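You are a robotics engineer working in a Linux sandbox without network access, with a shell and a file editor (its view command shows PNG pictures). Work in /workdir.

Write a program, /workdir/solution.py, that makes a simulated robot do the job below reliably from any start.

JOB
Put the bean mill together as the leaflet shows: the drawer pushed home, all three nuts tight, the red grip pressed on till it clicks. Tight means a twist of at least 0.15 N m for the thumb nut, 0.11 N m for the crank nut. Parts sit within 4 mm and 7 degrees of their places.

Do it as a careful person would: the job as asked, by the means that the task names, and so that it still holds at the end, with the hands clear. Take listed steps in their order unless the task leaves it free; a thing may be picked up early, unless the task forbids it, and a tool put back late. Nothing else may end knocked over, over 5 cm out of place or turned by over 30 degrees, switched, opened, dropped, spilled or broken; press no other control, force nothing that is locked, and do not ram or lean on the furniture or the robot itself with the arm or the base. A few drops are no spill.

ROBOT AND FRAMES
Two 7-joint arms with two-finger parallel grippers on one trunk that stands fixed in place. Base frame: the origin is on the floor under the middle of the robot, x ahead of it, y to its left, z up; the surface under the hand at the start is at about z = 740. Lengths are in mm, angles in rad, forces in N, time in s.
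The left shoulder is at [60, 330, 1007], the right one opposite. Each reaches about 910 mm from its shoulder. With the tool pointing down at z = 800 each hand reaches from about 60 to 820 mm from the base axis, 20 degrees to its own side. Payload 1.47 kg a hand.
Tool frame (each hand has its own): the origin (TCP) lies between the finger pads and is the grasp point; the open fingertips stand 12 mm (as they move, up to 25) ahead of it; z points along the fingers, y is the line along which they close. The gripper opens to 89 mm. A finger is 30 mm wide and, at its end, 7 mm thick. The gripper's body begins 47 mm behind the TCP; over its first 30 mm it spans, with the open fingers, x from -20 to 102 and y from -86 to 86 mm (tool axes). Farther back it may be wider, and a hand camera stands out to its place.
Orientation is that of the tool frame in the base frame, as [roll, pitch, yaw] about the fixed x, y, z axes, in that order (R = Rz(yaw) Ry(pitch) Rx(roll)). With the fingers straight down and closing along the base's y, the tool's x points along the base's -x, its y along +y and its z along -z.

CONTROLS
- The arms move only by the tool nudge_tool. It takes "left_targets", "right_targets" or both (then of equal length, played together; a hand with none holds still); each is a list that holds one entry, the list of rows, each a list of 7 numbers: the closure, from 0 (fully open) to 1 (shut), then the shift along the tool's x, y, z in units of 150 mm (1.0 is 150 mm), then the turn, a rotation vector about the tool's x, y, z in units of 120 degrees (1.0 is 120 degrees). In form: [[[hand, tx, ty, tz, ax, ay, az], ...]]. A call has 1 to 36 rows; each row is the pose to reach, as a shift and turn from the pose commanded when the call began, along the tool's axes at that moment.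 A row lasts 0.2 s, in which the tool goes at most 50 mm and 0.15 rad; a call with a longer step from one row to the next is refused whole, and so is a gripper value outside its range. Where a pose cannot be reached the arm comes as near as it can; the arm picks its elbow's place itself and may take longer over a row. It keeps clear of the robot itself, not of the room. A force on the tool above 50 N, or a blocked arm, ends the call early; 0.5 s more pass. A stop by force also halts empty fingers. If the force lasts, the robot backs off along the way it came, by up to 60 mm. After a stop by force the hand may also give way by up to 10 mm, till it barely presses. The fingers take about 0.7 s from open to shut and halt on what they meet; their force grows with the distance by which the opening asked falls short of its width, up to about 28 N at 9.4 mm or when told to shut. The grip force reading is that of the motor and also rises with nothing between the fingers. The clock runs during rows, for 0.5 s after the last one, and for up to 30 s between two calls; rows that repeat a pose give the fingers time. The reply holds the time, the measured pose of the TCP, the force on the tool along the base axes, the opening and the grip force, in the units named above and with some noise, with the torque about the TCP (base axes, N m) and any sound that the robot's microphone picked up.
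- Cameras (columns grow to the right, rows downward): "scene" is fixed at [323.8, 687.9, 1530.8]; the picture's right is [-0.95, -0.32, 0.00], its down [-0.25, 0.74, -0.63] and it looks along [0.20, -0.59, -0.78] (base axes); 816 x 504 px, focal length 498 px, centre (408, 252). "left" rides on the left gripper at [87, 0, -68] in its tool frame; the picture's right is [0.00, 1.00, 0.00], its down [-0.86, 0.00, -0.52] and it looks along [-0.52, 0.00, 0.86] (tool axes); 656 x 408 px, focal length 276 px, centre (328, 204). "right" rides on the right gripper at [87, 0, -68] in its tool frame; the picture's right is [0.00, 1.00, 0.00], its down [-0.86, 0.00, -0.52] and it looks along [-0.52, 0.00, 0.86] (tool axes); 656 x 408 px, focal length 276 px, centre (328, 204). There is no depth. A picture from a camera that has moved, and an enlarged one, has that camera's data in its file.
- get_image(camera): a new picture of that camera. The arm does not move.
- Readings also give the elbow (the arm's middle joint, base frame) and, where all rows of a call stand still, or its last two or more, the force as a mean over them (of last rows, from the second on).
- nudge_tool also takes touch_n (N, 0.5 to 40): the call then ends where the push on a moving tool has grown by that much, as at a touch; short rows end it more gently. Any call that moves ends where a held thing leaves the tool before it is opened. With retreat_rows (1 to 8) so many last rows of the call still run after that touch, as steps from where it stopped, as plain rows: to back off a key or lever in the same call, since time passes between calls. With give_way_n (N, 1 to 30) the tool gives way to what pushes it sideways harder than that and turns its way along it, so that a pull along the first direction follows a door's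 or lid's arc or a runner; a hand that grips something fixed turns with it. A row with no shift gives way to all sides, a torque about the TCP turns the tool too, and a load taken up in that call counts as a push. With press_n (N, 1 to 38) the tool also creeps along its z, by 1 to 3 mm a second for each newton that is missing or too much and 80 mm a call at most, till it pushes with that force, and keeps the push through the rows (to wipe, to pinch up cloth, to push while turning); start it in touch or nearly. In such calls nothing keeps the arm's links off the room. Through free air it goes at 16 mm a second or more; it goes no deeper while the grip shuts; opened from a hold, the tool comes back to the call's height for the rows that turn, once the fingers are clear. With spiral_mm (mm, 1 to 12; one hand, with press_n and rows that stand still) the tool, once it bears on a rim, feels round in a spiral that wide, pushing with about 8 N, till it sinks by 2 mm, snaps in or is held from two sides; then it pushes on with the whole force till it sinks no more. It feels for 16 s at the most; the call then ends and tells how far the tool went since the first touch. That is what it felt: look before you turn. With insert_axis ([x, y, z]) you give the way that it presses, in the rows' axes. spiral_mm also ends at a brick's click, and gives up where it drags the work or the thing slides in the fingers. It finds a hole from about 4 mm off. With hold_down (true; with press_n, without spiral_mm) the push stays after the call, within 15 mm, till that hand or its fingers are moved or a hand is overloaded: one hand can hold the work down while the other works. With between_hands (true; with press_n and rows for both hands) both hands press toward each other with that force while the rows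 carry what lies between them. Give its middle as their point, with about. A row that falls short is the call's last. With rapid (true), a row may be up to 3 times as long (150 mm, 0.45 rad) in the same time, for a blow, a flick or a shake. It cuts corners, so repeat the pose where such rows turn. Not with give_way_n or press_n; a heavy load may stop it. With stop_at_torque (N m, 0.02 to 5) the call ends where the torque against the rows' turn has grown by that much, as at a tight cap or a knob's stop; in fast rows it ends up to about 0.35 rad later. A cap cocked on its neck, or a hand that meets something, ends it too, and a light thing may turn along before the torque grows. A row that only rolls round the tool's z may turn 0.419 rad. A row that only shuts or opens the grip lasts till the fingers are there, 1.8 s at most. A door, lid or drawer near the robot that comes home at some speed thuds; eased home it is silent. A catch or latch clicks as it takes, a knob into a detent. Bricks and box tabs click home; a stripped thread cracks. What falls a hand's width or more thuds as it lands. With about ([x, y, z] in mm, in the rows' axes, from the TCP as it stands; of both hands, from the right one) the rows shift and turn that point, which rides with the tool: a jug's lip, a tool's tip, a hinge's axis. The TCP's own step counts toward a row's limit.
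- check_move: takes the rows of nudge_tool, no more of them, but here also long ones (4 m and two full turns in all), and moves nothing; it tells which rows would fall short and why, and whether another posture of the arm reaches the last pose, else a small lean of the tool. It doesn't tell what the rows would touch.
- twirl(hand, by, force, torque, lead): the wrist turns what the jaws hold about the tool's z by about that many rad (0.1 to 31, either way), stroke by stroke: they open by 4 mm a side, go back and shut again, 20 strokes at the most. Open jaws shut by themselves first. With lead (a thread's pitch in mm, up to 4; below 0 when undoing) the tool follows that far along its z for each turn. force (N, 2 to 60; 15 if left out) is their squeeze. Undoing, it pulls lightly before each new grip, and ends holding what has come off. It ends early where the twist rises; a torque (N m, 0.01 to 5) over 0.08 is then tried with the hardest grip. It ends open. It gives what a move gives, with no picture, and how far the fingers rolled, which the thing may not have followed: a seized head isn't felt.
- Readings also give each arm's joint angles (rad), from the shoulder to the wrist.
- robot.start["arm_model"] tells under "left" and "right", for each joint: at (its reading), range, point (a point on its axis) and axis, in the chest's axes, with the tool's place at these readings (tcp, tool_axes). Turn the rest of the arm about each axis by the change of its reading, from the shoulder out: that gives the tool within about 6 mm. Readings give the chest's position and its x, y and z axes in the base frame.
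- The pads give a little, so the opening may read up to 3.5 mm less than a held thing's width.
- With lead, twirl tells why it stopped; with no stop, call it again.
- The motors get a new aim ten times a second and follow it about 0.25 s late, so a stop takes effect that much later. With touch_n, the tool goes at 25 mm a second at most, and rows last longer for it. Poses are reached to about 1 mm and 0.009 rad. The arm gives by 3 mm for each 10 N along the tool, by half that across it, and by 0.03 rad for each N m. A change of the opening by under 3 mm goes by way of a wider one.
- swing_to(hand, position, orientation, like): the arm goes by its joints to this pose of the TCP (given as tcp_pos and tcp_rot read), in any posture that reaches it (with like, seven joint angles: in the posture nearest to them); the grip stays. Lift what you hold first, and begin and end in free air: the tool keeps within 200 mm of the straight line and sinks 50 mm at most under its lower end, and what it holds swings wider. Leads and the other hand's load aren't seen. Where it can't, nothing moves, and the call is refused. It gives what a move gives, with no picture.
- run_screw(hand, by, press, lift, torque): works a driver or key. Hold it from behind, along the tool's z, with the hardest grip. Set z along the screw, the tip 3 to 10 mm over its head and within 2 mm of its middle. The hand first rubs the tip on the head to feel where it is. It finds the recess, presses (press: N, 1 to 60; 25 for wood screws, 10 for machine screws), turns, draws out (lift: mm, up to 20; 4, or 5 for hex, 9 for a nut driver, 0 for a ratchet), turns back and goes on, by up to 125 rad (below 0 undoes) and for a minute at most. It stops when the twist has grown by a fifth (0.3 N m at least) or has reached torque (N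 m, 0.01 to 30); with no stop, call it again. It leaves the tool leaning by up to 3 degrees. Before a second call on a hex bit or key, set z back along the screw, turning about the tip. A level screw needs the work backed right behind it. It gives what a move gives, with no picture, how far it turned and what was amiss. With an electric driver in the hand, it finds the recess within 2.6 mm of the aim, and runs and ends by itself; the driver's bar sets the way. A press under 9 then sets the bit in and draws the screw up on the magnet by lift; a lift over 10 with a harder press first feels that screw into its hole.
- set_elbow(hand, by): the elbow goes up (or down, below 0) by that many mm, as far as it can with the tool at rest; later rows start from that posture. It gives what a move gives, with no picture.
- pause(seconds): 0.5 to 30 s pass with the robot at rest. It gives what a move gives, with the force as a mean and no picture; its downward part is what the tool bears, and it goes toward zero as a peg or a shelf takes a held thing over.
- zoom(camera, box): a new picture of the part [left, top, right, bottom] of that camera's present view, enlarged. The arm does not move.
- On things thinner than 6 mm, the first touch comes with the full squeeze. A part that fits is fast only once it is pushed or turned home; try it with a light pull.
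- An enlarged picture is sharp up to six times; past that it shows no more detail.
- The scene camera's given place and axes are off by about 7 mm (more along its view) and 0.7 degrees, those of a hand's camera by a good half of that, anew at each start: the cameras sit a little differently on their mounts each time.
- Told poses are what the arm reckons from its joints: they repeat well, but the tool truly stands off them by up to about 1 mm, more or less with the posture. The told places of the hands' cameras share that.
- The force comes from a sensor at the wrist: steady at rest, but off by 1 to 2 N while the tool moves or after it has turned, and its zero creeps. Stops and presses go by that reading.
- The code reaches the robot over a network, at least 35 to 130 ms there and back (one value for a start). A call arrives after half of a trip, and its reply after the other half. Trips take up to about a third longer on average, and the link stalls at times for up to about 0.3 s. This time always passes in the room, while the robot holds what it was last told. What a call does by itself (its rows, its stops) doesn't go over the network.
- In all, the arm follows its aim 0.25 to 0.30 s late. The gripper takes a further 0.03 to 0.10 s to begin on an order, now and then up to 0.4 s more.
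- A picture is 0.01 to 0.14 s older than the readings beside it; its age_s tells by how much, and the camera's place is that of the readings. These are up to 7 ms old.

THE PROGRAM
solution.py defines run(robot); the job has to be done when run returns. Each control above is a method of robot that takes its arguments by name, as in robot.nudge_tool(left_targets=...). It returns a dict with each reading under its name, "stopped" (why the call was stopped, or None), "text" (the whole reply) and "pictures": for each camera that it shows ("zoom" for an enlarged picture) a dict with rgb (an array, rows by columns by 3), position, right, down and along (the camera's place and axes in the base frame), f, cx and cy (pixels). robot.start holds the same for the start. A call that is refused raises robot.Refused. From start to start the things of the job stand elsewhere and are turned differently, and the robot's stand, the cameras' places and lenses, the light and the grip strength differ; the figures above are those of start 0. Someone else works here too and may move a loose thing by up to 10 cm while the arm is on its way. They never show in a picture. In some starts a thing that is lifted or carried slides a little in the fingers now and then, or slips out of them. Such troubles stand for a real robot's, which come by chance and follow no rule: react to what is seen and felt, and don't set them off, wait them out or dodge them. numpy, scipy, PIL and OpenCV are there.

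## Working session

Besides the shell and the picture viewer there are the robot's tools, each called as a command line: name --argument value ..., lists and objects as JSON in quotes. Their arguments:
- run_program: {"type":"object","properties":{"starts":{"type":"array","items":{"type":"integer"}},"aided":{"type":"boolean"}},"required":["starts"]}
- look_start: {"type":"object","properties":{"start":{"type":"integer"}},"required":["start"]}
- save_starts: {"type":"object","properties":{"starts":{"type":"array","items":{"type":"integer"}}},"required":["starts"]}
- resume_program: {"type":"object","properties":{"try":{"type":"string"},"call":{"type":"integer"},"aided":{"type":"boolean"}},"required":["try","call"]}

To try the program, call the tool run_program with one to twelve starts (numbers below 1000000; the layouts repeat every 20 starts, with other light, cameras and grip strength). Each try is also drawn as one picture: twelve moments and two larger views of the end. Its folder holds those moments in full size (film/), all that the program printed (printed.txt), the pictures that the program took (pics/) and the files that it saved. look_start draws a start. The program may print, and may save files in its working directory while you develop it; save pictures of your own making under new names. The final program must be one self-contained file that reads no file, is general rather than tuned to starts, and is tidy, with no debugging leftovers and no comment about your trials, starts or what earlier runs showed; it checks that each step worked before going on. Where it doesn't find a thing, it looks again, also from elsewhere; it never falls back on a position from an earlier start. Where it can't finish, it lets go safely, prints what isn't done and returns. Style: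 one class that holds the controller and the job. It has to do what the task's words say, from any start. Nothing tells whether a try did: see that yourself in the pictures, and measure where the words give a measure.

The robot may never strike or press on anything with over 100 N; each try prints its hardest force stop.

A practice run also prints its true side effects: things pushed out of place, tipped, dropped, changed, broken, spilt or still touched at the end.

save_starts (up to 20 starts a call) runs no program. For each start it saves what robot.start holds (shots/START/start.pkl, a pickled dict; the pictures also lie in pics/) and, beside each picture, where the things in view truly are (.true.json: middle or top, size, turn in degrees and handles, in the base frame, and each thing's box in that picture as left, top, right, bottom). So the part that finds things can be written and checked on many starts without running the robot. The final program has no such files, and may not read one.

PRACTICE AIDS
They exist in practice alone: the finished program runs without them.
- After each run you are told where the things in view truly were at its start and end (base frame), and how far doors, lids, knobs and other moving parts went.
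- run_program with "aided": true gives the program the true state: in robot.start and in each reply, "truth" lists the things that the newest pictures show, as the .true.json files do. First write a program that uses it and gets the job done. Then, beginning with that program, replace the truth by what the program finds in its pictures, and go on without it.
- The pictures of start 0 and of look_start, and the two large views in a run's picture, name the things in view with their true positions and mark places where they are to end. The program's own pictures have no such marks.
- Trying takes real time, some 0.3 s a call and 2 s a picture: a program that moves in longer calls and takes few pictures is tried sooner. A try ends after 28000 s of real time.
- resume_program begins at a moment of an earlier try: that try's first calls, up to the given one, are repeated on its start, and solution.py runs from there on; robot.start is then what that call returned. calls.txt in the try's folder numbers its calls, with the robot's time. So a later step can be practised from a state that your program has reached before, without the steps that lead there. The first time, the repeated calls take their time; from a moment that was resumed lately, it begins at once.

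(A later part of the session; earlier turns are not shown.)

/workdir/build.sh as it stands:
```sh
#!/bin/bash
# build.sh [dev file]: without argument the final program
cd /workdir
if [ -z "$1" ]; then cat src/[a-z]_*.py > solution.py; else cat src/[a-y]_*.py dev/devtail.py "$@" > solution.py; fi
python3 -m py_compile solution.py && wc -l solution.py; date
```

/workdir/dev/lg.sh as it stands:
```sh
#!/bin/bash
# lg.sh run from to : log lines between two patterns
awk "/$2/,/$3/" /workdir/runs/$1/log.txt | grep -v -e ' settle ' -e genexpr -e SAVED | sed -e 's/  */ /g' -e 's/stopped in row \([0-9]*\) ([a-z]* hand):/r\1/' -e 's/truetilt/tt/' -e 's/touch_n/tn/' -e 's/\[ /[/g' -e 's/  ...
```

```bash
cd /workdir; grep -e examine -e 'plan.*cost' -e '!!' runs/029_start95/log.txt | sed -e 's/  */ /g' | cut -c1-200; cd dev;  export OMP_NUM_THREADS=1; (python3 dry.py 'range(0,10)' > /tmp/o1 2>&1 & python3 dry.py 'range(10,20)' > /tmp/o2 2>&1; wait); cat /tmp/o1 /tmp/o2 | grep -e FAIL -e gap -e slack -e Error -e ASIDE | cut -c1-220; cd ..; ./build.sh dev/none.py
```

```text
 examine bridge pics..6 guess [367.9 -95.3 751. ] yaw -167.4 lean 90.0 -> 0.44 [367.9 -95.1 750.8] yaw -167.5 lean 90.0 ERR [ 1.6 0.6 -0.2] yaw -1 truetilt 90
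 plan bridge 1.1s left cost 4.4 tilt 0.71 goal [389. 139.8 751.8] yaw 102.5 lean 4.1
 examine bridge pics..14 guess [389.3 138.9 740. ] yaw 102.9 lean 4.1 -> 0.51 [390. 139.1 739.3] yaw 102.9 lean 0.0 ERR [-1. 1.1 -0.7] yaw -0 truetilt 0
 plan bridge 0.1s left cost 1.8 tilt 0.00 goal [530.7 151.2 879.2] yaw 91.5 lean 0.0
0 549s cpu26 tht:l ASIDE85 drr:l buh:r rir:l spe:r cor:l aur:l hor:l0.55 bre:l tht:l crk:l crt:l grp:l
1 492s cpu22 crt:l ASIDE45 drr:l buh:l rir:l spe:r cor:l aur:l hor:l0.55 bre:l0.55 tht:l crk:r crt:l grp:r
2 511s cpu22 bre:r ASIDE72 drr:l buh:r rir:l spe:r cor:l aur:l0.25 hor:l0.55 bre:l tht:l crk:r crt:l grp:l
3 486s cpu20 bre:l ASIDE108 drr:l buh:l rir:l spe:r cor:l aur:l hor:l0.55 bre:l tht:l crk:r crt:r0.25 grp:r
5 601s cpu30 aur:r ASIDE179 drr:l buh:l rir:l spe:r cor:l aur:r hor:l0.55 bre:r tht:r crk:r crt:r0.25 grp:r
6 601s cpu30 rir:l ASIDE45 buh:l ASIDE28 std:l drr:l buh:l rir:l spe:r cor:l aur:l hor:l0.55 bre:r tht:r crk:r crt:r grp:r
8 638s cpu32 grp:l ASIDE80 std:r drr:l ASIDE233 drr:l buh:r rir:l spe:r cor:l aur:l hor:l0.55 bre:r tht:r crk:r0.25 ASIDE278 crk:l crt:l grp:l
9 585s cpu30 drr:r buh:r rir:l spe:l cor:l0.40 aur:l hor:l0.55 bre:r0.25 ASIDE194 bre:l tht:l tht:r crk:r crt:r0.25 grp:l
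11 521s cpu21 bre:l ASIDE100 drr:l buh:r rir:l spe:r cor:l aur:l hor:l0.55 bre:l tht:l tht:r crk:r crt:r grp:r
13 587s cpu27 crt:r ASIDE82 drr:l buh:r rir:l spe:r cor:r aur:l hor:l0.55 bre:r tht:r crk:r crt:r grp:r0.25
14 555s cpu22 bre:l ASIDE204 drr:r buh:r rir:l spe:r cor:l aur:l hor:l0.55 bre:l tht:r0.40 tht:r crk:r crt:l grp:l
15 549s cpu24 bre:l ASIDE141 drr:l buh:l rir:l spe:l cor:l aur:l hor:l0.55 bre:l tht:l0.25 tht:l crk:r crt:l grp:l
16 548s cpu24 rir:l ASIDE63 drr:l buh:r ASIDE187 buh:l rir:l spe:l cor:l aur:l hor:l0.55 bre:l tht:l0.25 tht:l crk:l crt:l grp:l0.25
18 587s cpu32 cor:l ASIDE60 drr:l ASIDE0 blk:r0.25 buh:r0.25 ASIDE250 buh:l rir:l spe:l0.25 cor:l aur:l0.25 hor:l0.55 bre:l tht:r0.40 tht:l crk:l crt:l grp:r0.25
2081 solution.py
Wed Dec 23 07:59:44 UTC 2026
```

run_program --starts '[100,101,102,103,104,105,106,107,108,109,110,111]'

```text
start 100: the program ran to its end; ended at 1641 s after 537 calls; force stops 0; side effects: none; picture: runs/030_start100/film.png
truly, at the start (base frame, mm): mill stand middle [557.0, 98.0, 823.0], turned -87.0 degrees; meal drawer middle [432.0, 411.0, 756.0], turned -52.0 degrees; bearing bush middle [612.0, -165.0, 750.0], turned 57.0 degrees; mill spindle middle [643.0, -44.0, 817.0], turned -76.0 degrees; cone burr middle [409.0, 237.0, 754.0], turned 73.0 degrees; ring burr middle [555.0, 316.0, 753.0], turned -177.0 degrees; feed auger middle [681.0, 64.0, 756.0], turned -137.0 degrees; bean hopper middle [692.0, 398.0, 769.0], turned 1.0 degrees; bearing bridge middle [394.0, -4.0, 755.0], turned -80.0 degrees; mill crank middle [533.0, -63.0, 752.0], turned -30.0 degrees; thumb nut middle [670.0, 174.0, 747.0], turned -65.0 degrees; thumb nut middle [455.0, 112.0, 747.0], turned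 89.0 degrees; crank nut middle [424.0, -183.0, 748.0], turned 74.0 degrees; crank grip middle [368.0, -170.0, 757.0], turned 4.0 degrees; spindle block middle [648.0, -67.0, 752.0], turned -76.0 degrees
truly, at the end (base frame, mm): mill stand middle [557.0, 98.0, 823.0], turned -87.0 degrees; meal drawer middle [551.0, 98.0, 771.0], turned -87.0 degrees; bearing bush middle [567.0, 99.0, 800.0], turned 62.0 degrees; mill spindle middle [567.0, 99.0, 865.0], turned -177.0 degrees; cone burr middle [567.0, 99.0, 825.0], turned 97.0 degrees; ring burr middle [566.0, 99.0, 815.0], turned 94.0 degrees; feed auger middle [567.0, 99.0, 855.0], turned 96.0 degrees; bean hopper middle [566.0, 100.0, 851.0], turned -41.0 degrees; bearing bridge middle [567.0, 98.0, 895.0], turned -87.0 degrees; mill crank middle [570.0, 61.0, 924.0], turned -87.0 degrees; thumb nut middle [563.0, 167.0, 898.0], turned -2.0 degrees; thumb nut middle [571.0, 31.0, 897.0], turned 45.0 degrees; crank nut middle [567.0, 98.0, 932.0], turned -26.0 degrees; crank grip middle [572.0, 22.0, 934.0], turned 37.0 degrees; chilli dish middle [403.0, 540.0, 750.0], turned 90.0 degrees; sauce pot lid middle [403.0, 614.0, 745.0], turned 90.0 degrees
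t354 k8 Trouble: the cone burr slipped out of the fingers.
t409 k8 Trouble: the cone burr slipped out of the fingers.
t634 k8 Trouble: the cone burr is not where it was.
t1641 k22 The bean mill is assembled.

start 101: the program ran to its end; ended at 1377 s after 453 calls; force stops 0; side effects: none; picture: runs/030_start101/film.png
truly, at the start (base frame, mm): mill stand middle [539.0, 118.0, 823.0], turned -83.0 degrees; meal drawer middle [600.0, 310.0, 756.0], turned 5.0 degrees; bearing bush middle [560.0, -81.0, 750.0], turned 7.0 degrees; mill spindle middle [644.0, -92.0, 817.0], turned -83.0 degrees; cone burr middle [374.0, 292.0, 754.0], turned 60.0 degrees; ring burr middle [490.0, 286.0, 753.0], turned 124.0 degrees; feed auger middle [650.0, 183.0, 756.0], turned 173.0 degrees; bean hopper middle [699.0, 438.0, 769.0], turned -168.0 degrees; bearing bridge middle [516.0, -22.0, 755.0], turned -180.0 degrees; mill crank middle [516.0, -191.0, 752.0], turned -57.0 degrees; thumb nut middle [682.0, 49.0, 747.0], turned -146.0 degrees; thumb nut middle [384.0, 176.0, 747.0], turned -125.0 degrees; crank nut middle [422.0, 66.0, 748.0], turned -68.0 degrees; crank grip middle [410.0, -234.0, 757.0], turned -55.0 degrees; spindle block middle [647.0, -116.0, 752.0], turned -83.0 degrees
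truly, at the end (base frame, mm): mill stand middle [539.0, 118.0, 823.0], turned -83.0 degrees; meal drawer middle [534.0, 116.0, 771.0], turned -83.0 degrees; bearing bush middle [549.0, 119.0, 800.0], turned 4.0 degrees; mill spindle middle [550.0, 118.0, 865.0], turned -84.0 degrees; cone burr middle [550.0, 119.0, 825.0], turned 10.0 degrees; ring burr middle [549.0, 119.0, 815.0], turned 94.0 degrees; feed auger middle [550.0, 119.0, 855.0], turned 99.0 degrees; bean hopper middle [550.0, 119.0, 851.0], turned -176.0 degrees; bearing bridge middle [550.0, 118.0, 895.0], turned 97.0 degrees; mill crank middle [555.0, 81.0, 923.0], turned -83.0 degrees; thumb nut middle [557.0, 51.0, 897.0], turned 123.0 degrees; thumb nut middle [541.0, 187.0, 898.0], turned -45.0 degrees; crank nut middle [550.0, 117.0, 933.0], turned -35.0 degrees; crank grip middle [560.0, 42.0, 934.0], turned -12.0 degrees; chilli dish middle [403.0, 540.0, 750.0], turned 90.0 degrees; sauce pot lid middle [403.0, 614.0, 745.0], turned 90.0 degrees
t100 k2 Trouble: the crank nut is not where it was.
t1377 k22 The bean mill is assembled.

start 102: the program ran to its end; ended at 1347 s after 404 calls; force stops 0; side effects: none; picture: runs/030_start102/film.png
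truly, at the start (base frame, mm): mill stand middle [456.0, 96.0, 823.0], turned -1.0 degrees; meal drawer middle [273.0, 52.0, 756.0], turned 175.0 degrees; bearing bush middle [590.0, -232.0, 750.0], turned -70.0 degrees; mill spindle middle [548.0, -156.0, 817.0], turned -90.0 degrees; cone burr middle [319.0, 191.0, 754.0], turned 97.0 degrees; ring burr middle [417.0, 273.0, 753.0], turned -8.0 degrees; feed auger middle [725.0, 207.0, 756.0], turned 71.0 degrees; bean hopper middle [551.0, 295.0, 769.0], turned -83.0 degrees; bearing bridge middle [402.0, -38.0, 755.0], turned 170.0 degrees; mill crank middle [408.0, -194.0, 752.0], turned 35.0 degrees; thumb nut middle [533.0, -59.0, 747.0], turned 50.0 degrees; thumb nut middle [276.0, -37.0, 747.0], turned 57.0 degrees; crank nut middle [284.0, -188.0, 748.0], turned -176.0 degrees; crank grip middle [269.0, -137.0, 757.0], turned -11.0 degrees; spindle block middle [548.0, -180.0, 752.0], turned -90.0 degrees; mill leaflet middle [718.0, -80.0, 873.0], turned -90.0 degrees
truly, at the end (base frame, mm): mill stand middle [456.0, 97.0, 823.0], turned -1.0 degrees; bearing bush middle [456.0, 107.0, 801.0], turned -178.0 degrees; mill spindle middle [457.0, 107.0, 865.0], turned 179.0 degrees; cone burr middle [456.0, 107.0, 825.0], turned 3.0 degrees; ring burr middle [457.0, 107.0, 815.0], turned -2.0 degrees; feed auger middle [457.0, 107.0, 855.0], turned 3.0 degrees; bean hopper middle [458.0, 107.0, 851.0], turned -28.0 degrees; bearing bridge middle [457.0, 107.0, 895.0], turned -2.0 degrees; mill crank middle [494.0, 108.0, 924.0], turned 2.0 degrees; thumb nut middle [524.0, 105.0, 897.0], turned -18.0 degrees; thumb nut middle [388.0, 108.0, 898.0], turned 137.0 degrees; crank nut middle [458.0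, 107.0, 932.0], turned 156.0 degrees; crank grip middle [533.0, 110.0, 934.0], turned 36.0 degrees; chilli dish middle [303.0, 440.0, 750.0], turned 90.0 degrees; sauce pot lid middle [303.0, 514.0, 745.0], turned 90.0 degrees; parcel tin middle [418.0, 530.0, 758.0], turned -91.0 degrees
t1347 k22 The bean mill is assembled.

start 103: the program ran to its end; ended at 1328 s after 429 calls; force stops 0; side effects: none; picture: runs/030_start103/film.png
truly, at the start (base frame, mm): mill stand middle [555.0, 112.0, 823.0], turned -90.0 degrees; meal drawer middle [424.0, 246.0, 756.0], turned -89.0 degrees; bearing bush middle [559.0, -93.0, 750.0], turned 69.0 degrees; mill spindle middle [665.0, -28.0, 817.0], turned -100.0 degrees; cone burr middle [429.0, 329.0, 754.0], turned -175.0 degrees; ring burr middle [623.0, 279.0, 753.0], turned 154.0 degrees; feed auger middle [672.0, 77.0, 756.0], turned -150.0 degrees; bean hopper middle [667.0, 436.0, 769.0], turned 55.0 degrees; bearing bridge middle [396.0, 96.0, 755.0], turned -101.0 degrees; mill crank middle [502.0, -177.0, 752.0], turned -82.0 degrees; thumb nut middle [402.0, -44.0, 747.0], turned -32.0 degrees; thumb nut middle [500.0, -36.0, 747.0], turned -82.0 degrees; crank nut middle [658.0, -240.0, 748.0], turned -43.0 degrees; crank grip middle [433.0, -241.0, 757.0], turned -38.0 degrees; spindle block middle [661.0, -51.0, 752.0], turned -100.0 degrees; mill leaflet middle [825.0, 114.0, 873.0], turned -90.0 degrees
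truly, at the end (base frame, mm): mill stand middle [555.0, 112.0, 823.0], turned -90.0 degrees; meal drawer middle [549.0, 111.0, 771.0], turned -90.0 degrees; bearing bush middle [565.0, 112.0, 800.0], turned 76.0 degrees; mill spindle middle [565.0, 112.0, 865.0], turned -88.0 degrees; cone burr middle [565.0, 112.0, 825.0], turned 95.0 degrees; ring burr middle [565.0, 112.0, 815.0], turned 90.0 degrees; feed auger middle [565.0, 112.0, 855.0], turned -175.0 degrees; bean hopper middle [564.0, 112.0, 851.0], turned 36.0 degrees; bearing bridge middle [565.0, 112.0, 895.0], turned 90.0 degrees; mill crank middle [566.0, 75.0, 924.0], turned -88.0 degrees; thumb nut middle [565.0, 44.0, 897.0], turned -112.0 degrees; thumb nut middle [565.0, 180.0, 898.0], turned -14.0 degrees; crank nut middle [565.0, 111.0, 932.0], turned -9.0 degrees; crank grip middle [568.0, 36.0, 935.0], turned -9.0 degrees; parcel tin middle [518.0, 630.0, 758.0], turned -91.0 degrees
t1236 k20 Trouble: the fingers did not close on the grip.
t1328 k22 The bean mill is assembled.

start 104: the program ran to its end; ended at 1346 s after 433 calls; force stops 0; side effects: none; picture: runs/030_start104/film.png
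truly, at the start (base frame, mm): mill stand middle [477.0, 104.0, 823.0], turned 161.0 degrees; meal drawer middle [305.0, 229.0, 756.0], turned 156.0 degrees; bearing bush middle [285.0, -227.0, 750.0], turned -135.0 degrees; mill spindle middle [569.0, -31.0, 817.0], turned -89.0 degrees; cone burr middle [421.0, 231.0, 754.0], turned -66.0 degrees; ring burr middle [401.0, 357.0, 753.0], turned -61.0 degrees; feed auger middle [493.0, -39.0, 756.0], turned 41.0 degrees; bean hopper middle [534.0, 421.0, 769.0], turned 71.0 degrees; bearing bridge middle [283.0, 44.0, 755.0], turned -107.0 degrees; mill crank middle [306.0, -141.0, 752.0], turned -143.0 degrees; thumb nut middle [442.0, -226.0, 747.0], turned -90.0 degrees; thumb nut middle [395.0, -269.0, 747.0], turned 33.0 degrees; crank nut middle [372.0, -62.0, 748.0], turned 37.0 degrees; crank grip middle [434.0, -60.0, 757.0], turned -157.0 degrees; mill leaflet middle [726.0, 50.0, 873.0], turned -88.0 degrees; spindle block middle [569.0, -55.0, 752.0], turned -89.0 degrees
truly, at the end (base frame, mm): mill stand middle [477.0, 104.0, 823.0], turned 161.0 degrees; meal drawer middle [478.0, 109.0, 771.0], turned 161.0 degrees; mill spindle middle [473.0, 94.0, 865.0], turned -111.0 degrees; cone burr middle [473.0, 94.0, 825.0], turned -108.0 degrees; ring burr middle [473.0, 94.0, 815.0], turned -19.0 degrees; feed auger middle [473.0, 94.0, 855.0], turned -18.0 degrees; bean hopper middle [473.0, 95.0, 851.0], turned 110.0 degrees; bearing bridge middle [473.0, 94.0, 895.0], turned -19.0 degrees; mill crank middle [437.0, 106.0, 923.0], turned 161.0 degrees; thumb nut middle [409.0, 117.0, 897.0], turned 175.0 degrees; thumb nut middle [538.0, 72.0, 898.0], turned -160.0 degrees; crank nut middle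 [472.0, 94.0, 932.0], turned -145.0 degrees; crank grip middle [400.0, 119.0, 934.0], turned -101.0 degrees; chilli dish middle [303.0, 540.0, 750.0], turned 90.0 degrees; sauce pot lid middle [303.0, 614.0, 745.0], turned 90.0 degrees; parcel tin middle [418.0, 630.0, 758.0], turned -91.0 degrees
t177 k5 Trouble: the bush slipped out of the fingers.
t538 k12 Trouble: the thumb nut slipped out of the fingers.
t1346 k22 The bean mill is assembled.

start 105: the program ran to its end; ended at 1421 s after 446 calls; force stops 0; side effects: none; picture: runs/030_start105/film.png
truly, at the start (base frame, mm): mill stand middle [494.0, -56.0, 823.0], turned -92.0 degrees; meal drawer middle [377.0, 201.0, 756.0], turned 102.0 degrees; bearing bush middle [630.0, 76.0, 750.0], turned 165.0 degrees; mill spindle middle [633.0, -206.0, 817.0], turned -93.0 degrees; cone burr middle [356.0, 85.0, 754.0], turned 22.0 degrees; ring burr middle [564.0, 93.0, 753.0], turned -161.0 degrees; feed auger middle [357.0, -60.0, 756.0], turned 56.0 degrees; bean hopper middle [600.0, 248.0, 769.0], turned -51.0 degrees; bearing bridge middle [376.0, -185.0, 755.0], turned -97.0 degrees; mill crank middle [513.0, -311.0, 752.0], turned -145.0 degrees; thumb nut middle [398.0, -390.0, 747.0], turned -65.0 degrees; thumb nut middle [510.0, -230.0, 747.0], turned -125.0 degrees; crank nut middle [495.0, -178.0, 748.0], turned -89.0 degrees; crank grip middle [467.0, -383.0, 757.0], turned 174.0 degrees; mill leaflet middle [777.0, -50.0, 873.0], turned -90.0 degrees; spindle block middle [631.0, -230.0, 752.0], turned -93.0 degrees
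truly, at the end (base frame, mm): mill stand middle [494.0, -56.0, 823.0], turned -92.0 degrees; meal drawer middle [488.0, -55.0, 771.0], turned -92.0 degrees; bearing bush middle [504.0, -56.0, 800.0], turned 149.0 degrees; mill spindle middle [504.0, -56.0, 865.0], turned -2.0 degrees; cone burr middle [504.0, -55.0, 825.0], turned 92.0 degrees; ring burr middle [504.0, -56.0, 815.0], turned 88.0 degrees; feed auger middle [504.0, -56.0, 855.0], turned -179.0 degrees; bean hopper middle [503.0, -57.0, 851.0], turned 20.0 degrees; bearing bridge middle [505.0, -56.0, 895.0], turned -92.0 degrees; mill crank middle [503.0, -93.0, 924.0], turned -92.0 degrees; thumb nut middle [501.0, -124.0, 897.0], turned 158.0 degrees; crank nut middle [504.0, -56.0, 932.0], turned 139.0 degrees; crank grip middle [502.0, -132.0, 935.0], turned -174.0 degrees; parcel tin middle [468.0, 480.0, 758.0], turned -91.0 degrees; tin cover middle [588.0, 480.0, 747.0], turned -88.0 degrees
t464 k10 Trouble: the hopper is not where it was.
t1421 k22 The bean mill is assembled.

start 106: the program ran to its end; ended at 1294 s after 413 calls; force stops 0; side effects: none; picture: runs/030_start106/film.png
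truly, at the start (base frame, mm): mill stand middle [594.0, 73.0, 823.0], turned 95.0 degrees; meal drawer middle [495.0, 388.0, 756.0], turned -73.0 degrees; bearing bush middle [485.0, 33.0, 750.0], turned -110.0 degrees; mill spindle middle [624.0, -97.0, 817.0], turned -82.0 degrees; cone burr middle [481.0, 194.0, 754.0], turned -21.0 degrees; ring burr middle [468.0, 102.0, 753.0], turned 97.0 degrees; feed auger middle [394.0, 41.0, 756.0], turned -175.0 degrees; bean hopper middle [760.0, 316.0, 769.0], turned 137.0 degrees; bearing bridge middle [413.0, -89.0, 755.0], turned 81.0 degrees; mill crank middle [421.0, -240.0, 752.0], turned -147.0 degrees; thumb nut middle [567.0, -311.0, 747.0], turned 174.0 degrees; thumb nut middle [403.0, -340.0, 747.0], turned -153.0 degrees; crank nut middle [477.0, -110.0, 748.0], turned -60.0 degrees; crank grip middle [508.0, -291.0, 757.0], turned -153.0 degrees; spindle block middle [627.0, -121.0, 752.0], turned -82.0 degrees; mill leaflet middle [797.0, 3.0, 873.0], turned -92.0 degrees
truly, at the end (base frame, mm): mill stand middle [567.0, 85.0, 823.0], turned 96.0 degrees; meal drawer middle [572.0, 85.0, 771.0], turned 96.0 degrees; bearing bush middle [557.0, 84.0, 800.0], turned -178.0 degrees; mill spindle middle [557.0, 84.0, 865.0], turned 95.0 degrees; cone burr middle [557.0, 84.0, 825.0], turned -170.0 degrees; ring burr middle [557.0, 85.0, 815.0], turned 96.0 degrees; feed auger middle [556.0, 84.0, 855.0], turned 9.0 degrees; bean hopper middle [556.0, 85.0, 851.0], turned 113.0 degrees; bearing bridge middle [557.0, 85.0, 895.0], turned 96.0 degrees; mill crank middle [552.0, 122.0, 923.0], turned 96.0 degrees; thumb nut middle [564.0, 17.0, 898.0], turned -99.0 degrees; thumb nut middle [550.0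, 152.0, 897.0], turned -122.0 degrees; crank nut middle [556.0, 85.0, 933.0], turned 145.0 degrees; crank grip middle [548.0, 161.0, 934.0], turned -146.0 degrees; chilli dish middle [403.0, 490.0, 750.0], turned 90.0 degrees; sauce pot lid middle [403.0, 564.0, 745.0], turned 90.0 degrees
t1294 k22 The bean mill is assembled.

start 107: the program ran to its end; ended at 2325 s after 862 calls; force stops 0; side effects: mill auger on the floor; picture: runs/030_start107/film.png
truly, at the start (base frame, mm): mill stand middle [403.0, 50.0, 823.0], turned -90.0 degrees; meal drawer middle [261.0, 315.0, 756.0], turned 57.0 degrees; bearing bush middle [509.0, 147.0, 750.0], turned 140.0 degrees; mill spindle middle [464.0, -127.0, 817.0], turned -70.0 degrees; cone burr middle [345.0, 212.0, 754.0], turned 58.0 degrees; ring burr middle [380.0, 334.0, 753.0], turned -135.0 degrees; feed auger middle [281.0, 171.0, 756.0], turned -79.0 degrees; bean hopper middle [496.0, 236.0, 769.0], turned -105.0 degrees; bearing bridge middle [252.0, 16.0, 755.0], turned -39.0 degrees; mill crank middle [316.0, -246.0, 752.0], turned 61.0 degrees; thumb nut middle [527.0, 18.0, 747.0], turned 168.0 degrees; thumb nut middle [432.0, -313.0, 747.0], turned -178.0 degrees; crank nut middle [300.0, -138.0, 748.0], turned -73.0 degrees; crank grip middle [250.0, -202.0, 757.0], turned -71.0 degrees; spindle block middle [473.0, -149.0, 752.0], turned -70.0 degrees; mill leaflet middle [668.0, 31.0, 873.0], turned -90.0 degrees
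truly, at the end (base frame, mm): mill stand middle [403.0, 50.0, 823.0], turned -90.0 degrees; meal drawer middle [397.0, 49.0, 771.0], turned -90.0 degrees; bearing bush middle [413.0, 50.0, 800.0], turned -160.0 degrees; mill spindle middle [413.0, 50.0, 864.0], turned -5.0 degrees; cone burr middle [413.0, 50.0, 825.0], turned -2.0 degrees; ring burr middle [413.0, 51.0, 815.0], turned 90.0 degrees; feed auger middle [400.0, -491.0, 16.0], turned 153.0 degrees; bean hopper middle [496.0, 236.0, 769.0], turned -105.0 degrees; bearing bridge middle [252.0, 16.0, 755.0], turned -39.0 degrees; mill crank middle [316.0, -246.0, 752.0], turned 61.0 degrees; thumb nut middle [527.0, 18.0, 747.0], turned 168.0 degrees; thumb nut middle [432.0, -313.0, 747.0], turned -178.0 degrees; crank nut middle [300.0, -138.0, 748.0], turned -73.0 degrees; crank grip middle [250.0, -202.0, 757.0], turned -71.0 degrees; chilli dish middle [253.0, 490.0, 750.0], turned 90.0 degrees; parcel tin middle [368.0, 580.0, 758.0], turned -91.0 degrees
t212 k6 Trouble: the ring burr is not where it was.
t411 k9 Trouble: the auger slipped out of the fingers.
t831 k9 Trouble: no auger is to be found.
t1205 k9 Trouble: no auger is to be found.
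t1545 k9 Trouble: no auger is to be found.
t1930 k9 Trouble: no auger is to be found.
t2314 k9 Trouble: no auger is to be found.
t2325 k11 Not done: put on the auger; put on the hopper; put on the bridge; put on the first thumb n

start 108: the program ran to its end; ended at 1443 s after 476 calls; force stops 0; side effects: none; picture: runs/030_start108/film.png
truly, at the start (base frame, mm): mill stand middle [413.0, 16.0, 823.0], turned 81.0 degrees; meal drawer middle [368.0, 166.0, 756.0], turned 99.0 degrees; bearing bush middle [285.0, -15.0, 750.0], turned -152.0 degrees; mill spindle middle [557.0, -74.0, 817.0], turned -97.0 degrees; cone burr middle [413.0, 304.0, 754.0], turned -146.0 degrees; ring burr middle [485.0, 331.0, 753.0], turned -6.0 degrees; feed auger middle [496.0, 226.0, 756.0], turned 39.0 degrees; bean hopper middle [598.0, 345.0, 769.0], turned 107.0 degrees; bearing bridge middle [355.0, -173.0, 755.0], turned 173.0 degrees; mill crank middle [697.0, -216.0, 752.0], turned -26.0 degrees; thumb nut middle [431.0, -262.0, 747.0], turned -125.0 degrees; thumb nut middle [333.0, -322.0, 747.0], turned -85.0 degrees; crank nut middle [281.0, -97.0, 748.0], turned -123.0 degrees; crank grip middle [554.0, 17.0, 757.0], turned -77.0 degrees; spindle block middle [554.0, -97.0, 752.0], turned -97.0 degrees
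truly, at the end (base frame, mm): mill stand middle [411.0, 16.0, 823.0], turned 80.0 degrees; meal drawer middle [417.0, 15.0, 771.0], turned 80.0 degrees; bearing bush middle [401.0, 18.0, 800.0], turned -127.0 degrees; mill spindle middle [401.0, 18.0, 865.0], turned -10.0 degrees; cone burr middle [401.0, 18.0, 825.0], turned -96.0 degrees; ring burr middle [402.0, 18.0, 815.0], turned -99.0 degrees; feed auger middle [401.0, 18.0, 855.0], turned 83.0 degrees; bean hopper middle [402.0, 18.0, 851.0], turned 174.0 degrees; bearing bridge middle [401.0, 18.0, 895.0], turned -100.0 degrees; mill crank middle [407.0, 55.0, 923.0], turned 81.0 degrees; thumb nut middle [413.0, 85.0, 897.0], turned 173.0 degrees; crank nut middle [401.0, 19.0, 933.0], turned 38.0 degrees; crank grip middle [413.0, 94.0, 934.0], turned -56.0 degrees; chilli dish middle [303.0, 490.0, 750.0], turned 90.0 degrees; sauce pot lid middle [303.0, 564.0, 745.0], turned 90.0 degrees; parcel tin middle [418.0, 580.0, 758.0], turned -91.0 degrees
t1297 k20 Trouble: the crank nut has not gone down its thread.
t1443 k22 The bean mill is assembled.

start 109: the program ran to its end; ended at 1847 s after 600 calls; force stops 0; side effects: none; picture: runs/030_start109/film.png
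truly, at the start (base frame, mm): mill stand middle [424.0, 91.0, 823.0], turned 87.0 degrees; meal drawer middle [284.0, -79.0, 756.0], turned 72.0 degrees; bearing bush middle [355.0, -236.0, 750.0], turned 17.0 degrees; mill spindle middle [433.0, -58.0, 817.0], turned -89.0 degrees; cone burr middle [243.0, 300.0, 754.0], turned -170.0 degrees; ring burr middle [436.0, 270.0, 753.0], turned 85.0 degrees; feed auger middle [560.0, 375.0, 756.0], turned 67.0 degrees; bean hopper middle [257.0, 401.0, 769.0], turned -93.0 degrees; bearing bridge middle [307.0, 114.0, 755.0], turned -105.0 degrees; mill crank middle [463.0, -220.0, 752.0], turned 135.0 degrees; thumb nut middle [382.0, -183.0, 747.0], turned -8.0 degrees; thumb nut middle [225.0, 31.0, 747.0], turned -174.0 degrees; crank nut middle [274.0, -275.0, 748.0], turned 23.0 degrees; crank grip middle [304.0, -186.0, 757.0], turned 0.0 degrees; spindle block middle [433.0, -82.0, 752.0], turned -89.0 degrees; mill leaflet middle [678.0, 84.0, 873.0], turned -89.0 degrees
truly, at the end (base frame, mm): mill stand middle [424.0, 91.0, 823.0], turned 87.0 degrees; meal drawer middle [429.0, 91.0, 771.0], turned 87.0 degrees; mill spindle middle [414.0, 91.0, 865.0], turned 89.0 degrees; ring burr middle [414.0, 91.0, 815.0], turned 87.0 degrees; feed auger middle [415.0, 91.0, 855.0], turned -177.0 degrees; bean hopper middle [415.0, 91.0, 851.0], turned -154.0 degrees; bearing bridge middle [414.0, 91.0, 895.0], turned 87.0 degrees; mill crank middle [415.0, 128.0, 924.0], turned 89.0 degrees; thumb nut middle [417.0, 159.0, 897.0], turned 65.0 degrees; thumb nut middle [410.0, 23.0, 898.0], turned -87.0 degrees; crank nut middle [415.0, 92.0, 932.0], turned 41.0 degrees; crank grip middle [415.0, 167.0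, 935.0], turned 75.0 degrees; parcel tin middle [368.0, 630.0, 758.0], turned -91.0 degrees; tin cover middle [488.0, 630.0, 747.0], turned -88.0 degrees
t600 k13 Trouble: the thumb nut slipped out of the fingers.
t665 k13 Trouble: the thumb nut slipped out of the fingers.
t1264 k18 Trouble: the crank nut slipped out of the fingers.
t1847 k22 The bean mill is assembled.

start 110: the program ran to its end; ended at 1233 s after 390 calls; force stops 0; side effects: none; picture: runs/030_start110/film.png
truly, at the start (base frame, mm): mill stand middle [505.0, 105.0, 823.0], turned -90.0 degrees; meal drawer middle [372.0, 259.0, 756.0], turned -27.0 degrees; bearing bush middle [437.0, -14.0, 750.0], turned 118.0 degrees; mill spindle middle [500.0, -106.0, 817.0], turned -99.0 degrees; cone burr middle [639.0, 186.0, 754.0], turned 178.0 degrees; ring burr middle [392.0, 432.0, 753.0], turned -12.0 degrees; feed auger middle [505.0, 299.0, 756.0], turned -123.0 degrees; bean hopper middle [567.0, 432.0, 769.0], turned -75.0 degrees; bearing bridge middle [352.0, -73.0, 755.0], turned -95.0 degrees; mill crank middle [357.0, 57.0, 752.0], turned 180.0 degrees; thumb nut middle [599.0, -29.0, 747.0], turned -49.0 degrees; thumb nut middle [598.0, -224.0, 747.0], turned -159.0 degrees; crank nut middle [401.0, -113.0, 748.0], turned 30.0 degrees; crank grip middle [607.0, 33.0, 757.0], turned 142.0 degrees; spindle block middle [496.0, -130.0, 752.0], turned -99.0 degrees; chilli dish middle [353.0, 540.0, 750.0], turned 90.0 degrees
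truly, at the end (base frame, mm): mill stand middle [505.0, 104.0, 823.0], turned -90.0 degrees; meal drawer middle [500.0, 104.0, 771.0], turned -90.0 degrees; bearing bush middle [515.0, 105.0, 800.0], turned 170.0 degrees; mill spindle middle [515.0, 104.0, 865.0], turned 179.0 degrees; cone burr middle [515.0, 105.0, 825.0], turned 93.0 degrees; ring burr middle [515.0, 104.0, 815.0], turned -90.0 degrees; feed auger middle [515.0, 105.0, 855.0], turned 93.0 degrees; bean hopper middle [515.0, 103.0, 851.0], turned -178.0 degrees; bearing bridge middle [515.0, 104.0, 895.0], turned -90.0 degrees; mill crank middle [515.0, 67.0, 924.0], turned -91.0 degrees; thumb nut middle [516.0, 172.0, 898.0], turned 40.0 degrees; thumb nut middle [515.0, 36.0, 897.0], turned 121.0 degrees; crank nut middle [515.0, 104.0, 932.0], turned -26.0 degrees; crank grip middle [514.0, 28.0, 934.0], turned 118.0 degrees; chilli dish middle [353.0, 540.0, 750.0], turned 90.0 degrees; sauce pot lid middle [353.0, 614.0, 745.0], turned 90.0 degrees
t1233 k22 The bean mill is assembled.

start 111: the program ran to its end; ended at 1301 s after 404 calls; force stops 0; side effects: none; picture: runs/030_start111/film.png
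truly, at the start (base frame, mm): mill stand middle [567.0, 46.0, 823.0], turned -89.0 degrees; meal drawer middle [419.0, 354.0, 756.0], turned -55.0 degrees; bearing bush middle [556.0, -85.0, 750.0], turned -47.0 degrees; mill spindle middle [651.0, -151.0, 817.0], turned -101.0 degrees; cone burr middle [535.0, 379.0, 754.0], turned 66.0 degrees; ring burr middle [514.0, 238.0, 753.0], turned 41.0 degrees; feed auger middle [676.0, 170.0, 756.0], turned 124.0 degrees; bean hopper middle [702.0, 370.0, 769.0], turned 89.0 degrees; bearing bridge middle [427.0, 94.0, 755.0], turned -101.0 degrees; mill crank middle [541.0, -277.0, 752.0], turned -74.0 degrees; thumb nut middle [446.0, -293.0, 747.0], turned 49.0 degrees; thumb nut middle [375.0, -48.0, 747.0], turned 86.0 degrees; crank nut middle [436.0, -69.0, 748.0], turned -75.0 degrees; crank grip middle [469.0, -145.0, 757.0], turned 89.0 degrees; spindle block middle [646.0, -175.0, 752.0], turned -101.0 degrees
truly, at the end (base frame, mm): mill stand middle [566.0, 46.0, 823.0], turned -89.0 degrees; meal drawer middle [560.0, 46.0, 771.0], turned -89.0 degrees; bearing bush middle [576.0, 47.0, 800.0], turned -124.0 degrees; mill spindle middle [576.0, 47.0, 865.0], turned -90.0 degrees; cone burr middle [576.0, 47.0, 825.0], turned 4.0 degrees; ring burr middle [576.0, 47.0, 815.0], turned 91.0 degrees; feed auger middle [576.0, 47.0, 855.0], turned 3.0 degrees; bean hopper middle [575.0, 47.0, 851.0], turned 67.0 degrees; bearing bridge middle [576.0, 47.0, 895.0], turned -89.0 degrees; mill crank middle [577.0, 9.0, 924.0], turned -89.0 degrees; thumb nut middle [577.0, -21.0, 897.0], turned 1.0 degrees; thumb nut middle [575.0, 115.0, 898.0], turned 137.0 degrees; crank nut middle [576.0, 46.0,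 932.0], turned -70.0 degrees; crank grip middle [577.0, -30.0, 935.0], turned 104.0 degrees; chilli dish middle [403.0, 490.0, 750.0], turned 90.0 degrees; sauce pot lid middle [403.0, 564.0, 745.0], turned 90.0 degrees
t1301 k22 The bean mill is assembled.
```

```bash
cd /workdir; cp -r src src_030; dev/lg.sh 030_start107 'STEP 9' 'examine' 190 | head -24; grep -h -B3 'slipped out' runs/0[123]*/log.txt | grep 'left the tool' | sed -e 's/  */ /g' -e 's/\[ /[/g' -e 's/F\[.*stopped in//' -e 's/the held thing left the tool//' | cut -c1-110 | tail -32
```

```text
=== STEP 9 stack auger real 935
 plan auger 1.1s right cost 1.4 tilt 0.00 goal [413.5 50.1 845.9] yaw -94.3 lean 0.0
 #164 t393 travel l [352.3 440.8 1078.4] w30.8 F[0.5 -0.3 -0.1] J[-0.2 -0.6 -0.1 2.2 -0.1 1.5 -0.3] e1282 
 #165 t400 travel r [278.2 170.1 828.] w34.8 F[0.1 0.7 -0.2] J[-1.1 -0.8 2.1 1.9 0.8 1. -0.8] e1203 
 #166 t401 lift_elbow r [278.4 170.3 828.7] w34.8 F[0.1 0.4 0.] by=200 
 fit auger in measure_part pics [60] ok 0.64 moved [1.9 1.1 0.] [0. 0. 3.7] -> [282.9 171.2 740.] yaw -79.7 lean 0.0
 #168 t403 close_on r [283.4 171.2 802.4] w34.8 F[0.1 0.2 0.1] 
 #169 t404 close_on r [282.6 170.6 788.6] w34.8 F[-0.1 0.1 0.2] tn=6 
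 #170 t405 open_to r [281.8 171.6 789.] w20.8 F[-0.3 -0.3 -0.1] 
 #171 t407 pick_up r [282.2 171.6 819.6] w20.8 F[-0.1 0.2 -0.9] tn=14 
 forget auger
 #172 t411 travel r [390.5 -16.9 1007.9] w0.0 F[0. 0.1 -0.5] J[-1.5 0.1 2.3 2. -0.1 1.2 -0.4] e1302 r15 the held thing left the tool heard: thud
!! Trouble: the auger slipped out of the fingers. 
 #173 t413 open_to r [390.5 -16.8 1007.9] w10.0 F[0.2 0.1 -0.4] heard: thud
 #174 t414 free_hands r [390.4 -16.7 1018.1] w10.0 F[0. 0.3 -0.6] 
 #175 t418 travel r [371.1 92.7 1084.8] w88.3 F[-0.6 0.7 -0.2] J[-1.3 -0. 2.4 1.8 -0.3 1.2 1.1] e1299 
 #177 t420 travel r [369.4 -17. 1084.6] w88.3 F[-0.4 0.7 0.1] J[-1.5 0.4 2.5 2.1 -0.5 1.3 1.2] e1295 
 #179 t423 travel r [370.5 -126.6 1085.3] w88.3 F[-0.5 0.9 -0.1] J[-1.6 0.7 2.6 2.3 -0.6 1.4 1.1] e1257 
 fit block in look_around pics [61, 62, 63] ok 0.74 moved [-1.2 -0.7 0.] [0. 0. 0.4] -> [465.9 -126.9 740.] yaw -69.6 lean 0.0
 fit stand in look_around pics [61, 62, 63] ok 0.63 moved [0.9 0.5 0.] [0. 0. -0.] -> [414.4 50.6 739.9] yaw -89.9 lean 0.0
 #181 t438 travel r [358.8 -120.2 1085.3] w88.3 F[-0.1 0.8 -0.1] J[-1.6 0.7 2.5 2.2 -0.6 1.4 1.1] e1262 
 #183 t440 travel r [360.3 -9.3 1085.2] w88.3 F[-0.6 0.2 -0.5] J[-1.4 0.3 2.5 2. -0.4 1.3 1.1] e1297 
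 #185 t443 travel r [359.3 99.9 1084.7] w88.3 F[-0.4 0.5 -0.6] J[-1.3 -0.1 2.3 1.7 -0.1 1.3 1.] e1296 
 examine auger pics..66 guess [388.4 -9.9 946.9] yaw -94.1 lean 0.4 -> 0.14 [384.4 -18.1 914.] yaw -92.3 lean 0.4
 #62 t129 travel l [454.2 -16.5 848.8] w0.0  row 9 (left hand):  
 #145 t269 travel l [383.6 141.5 979.5] w0.0  row 12 (left hand):  heard: thud
 #321 t544 travel l [526.7 19.6 799.2] w0.0  row 2 (left hand):  
 #117 t238 travel l [555.1 315.2 803.8] w0.0  row 1 (left hand):  
 #138 t296 pick_up l [562.8 300.2 802.7] w0.0  row 4 (left hand):  
 #314 t705 pick_up l [474.5 231.6 799.9] w0.0  row 4 (left hand):  
 #415 t1196 travel l [481.7 30.4 944.6] w0.0  row 14 (left hand):  
 #50 t113 pick_up l [468.6 103.3 804.2] w0.0  row 4 (left hand):  
 #168 t370 pick_up l [430.2 122. 803.2] w0.0  row 4 (left hand):  
 #299 t674 travel r [507.5 -37.5 947.3] w0.0  row 12 (right hand):  
 #662 t1848 pick_up r [416.4 5.1 770.8] w0.0  row 1 (right hand):  
 #66 t134 pick_up l [406.2 306.6 803.6] w0.0  row 4 (left hand):  
 #163 t348 travel l [591.5 260. 900.2] w0.0  row 10 (left hand):  
 #185 t409 travel l [591.4 251. 897.9] w0.0  row 10 (left hand):  
 #655 t2039 travel r [572.2 -84.2 971.4] w0.0  row 16 (right hand):  heard: thud
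 #262 t601 travel r [559.3 -47.1 904.8] w0.0  row 11 (right hand):  heard: thud
 #170 t354 travel l [464. 208.5 909.9] w0.0  row 9 (left hand):  
 #191 t409 travel l [428.9 186. 864.2] w0.0  row 9 (left hand):  
 #77 t177 travel l [284.3 -227.6 810.1] w0.0  row 2 (left hand):  
 #249 t538 travel r [460.9 -3.6 946.2] w0.0  row 16 (right hand):  heard: thud
 #172 t411 travel r [390.5 -16.9 1007.9] w0.0  row 15 (right hand):  heard: thud
 #286 t665 travel r [370.2 -156.8 798.5] w0.0  row 2 (right hand):  
 #424 t1264 travel r [283.8 -246.1 861.5] w0.0  row 7 (right hand):  
```

View /workdir/runs/030_start107/film.png

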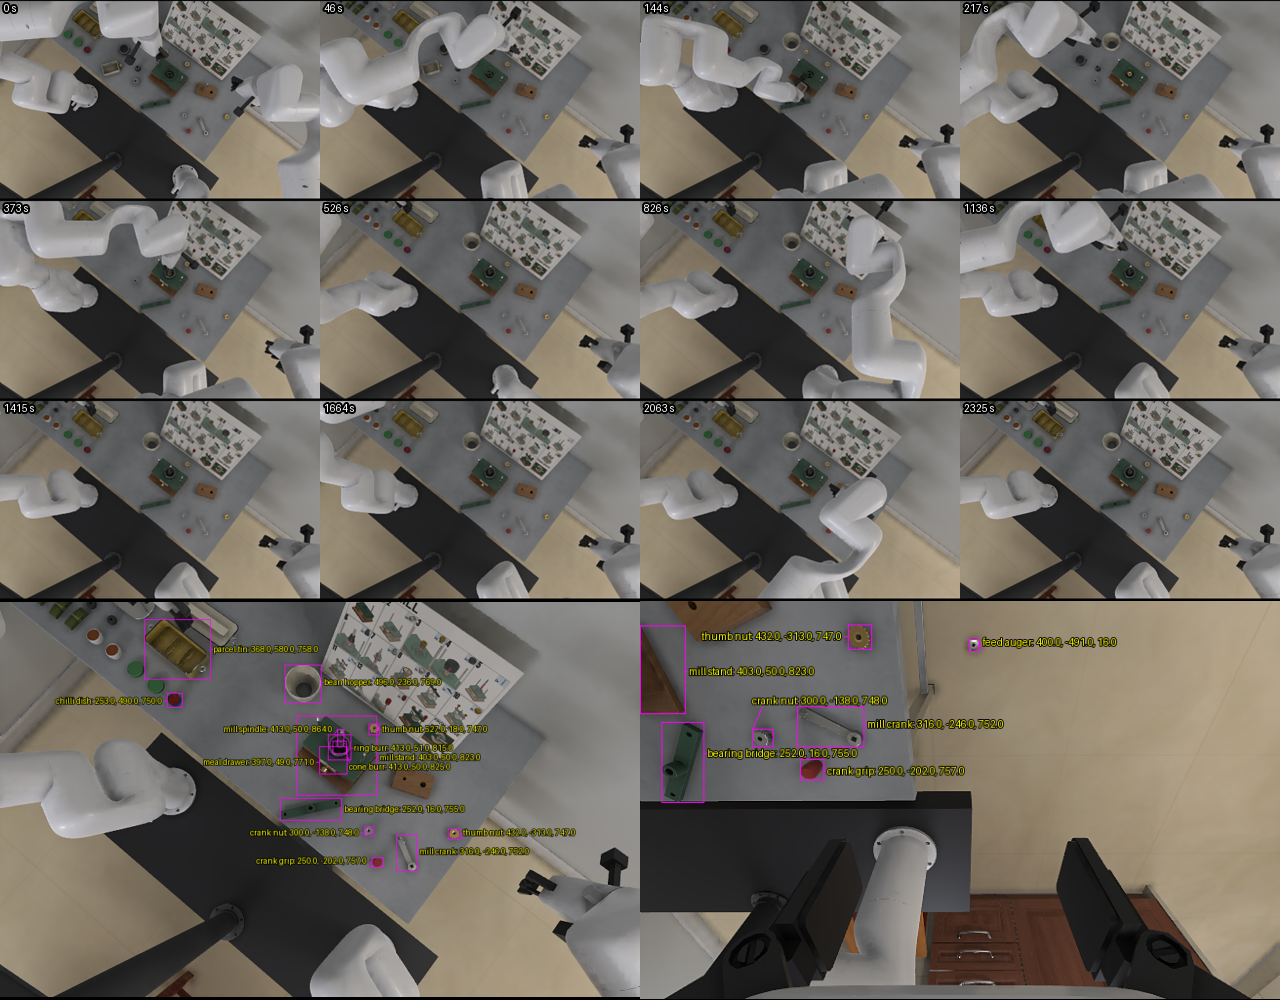

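```bash
cd /workdir && ls && cat build.sh && wc -l src/* && diff -r src src_030 && echo same
```

```text
__pycache__
build.sh
dev
pics
resume.sh
runs
shots
solution.py
src
src_018
src_020
src_030
start0
#!/bin/bash
# build.sh [dev file]: without argument the final program
cd /workdir
if [ -z "$1" ]; then cat src/[a-z]_*.py > solution.py; else cat src/[a-y]_*.py dev/devtail.py "$@" > solution.py; fi
python3 -m py_compile solution.py && wc -l solution.py; date
   263 src/a_geom.py
   267 src/b_parts.py
   288 src/c_vision.py
    48 src/d_arm.py
   241 src/e_ctl.py
   199 src/f_find.py
   273 src/g_handle.py
   407 src/h_job.py
     4 src/z_run.py
  1990 total
same
```

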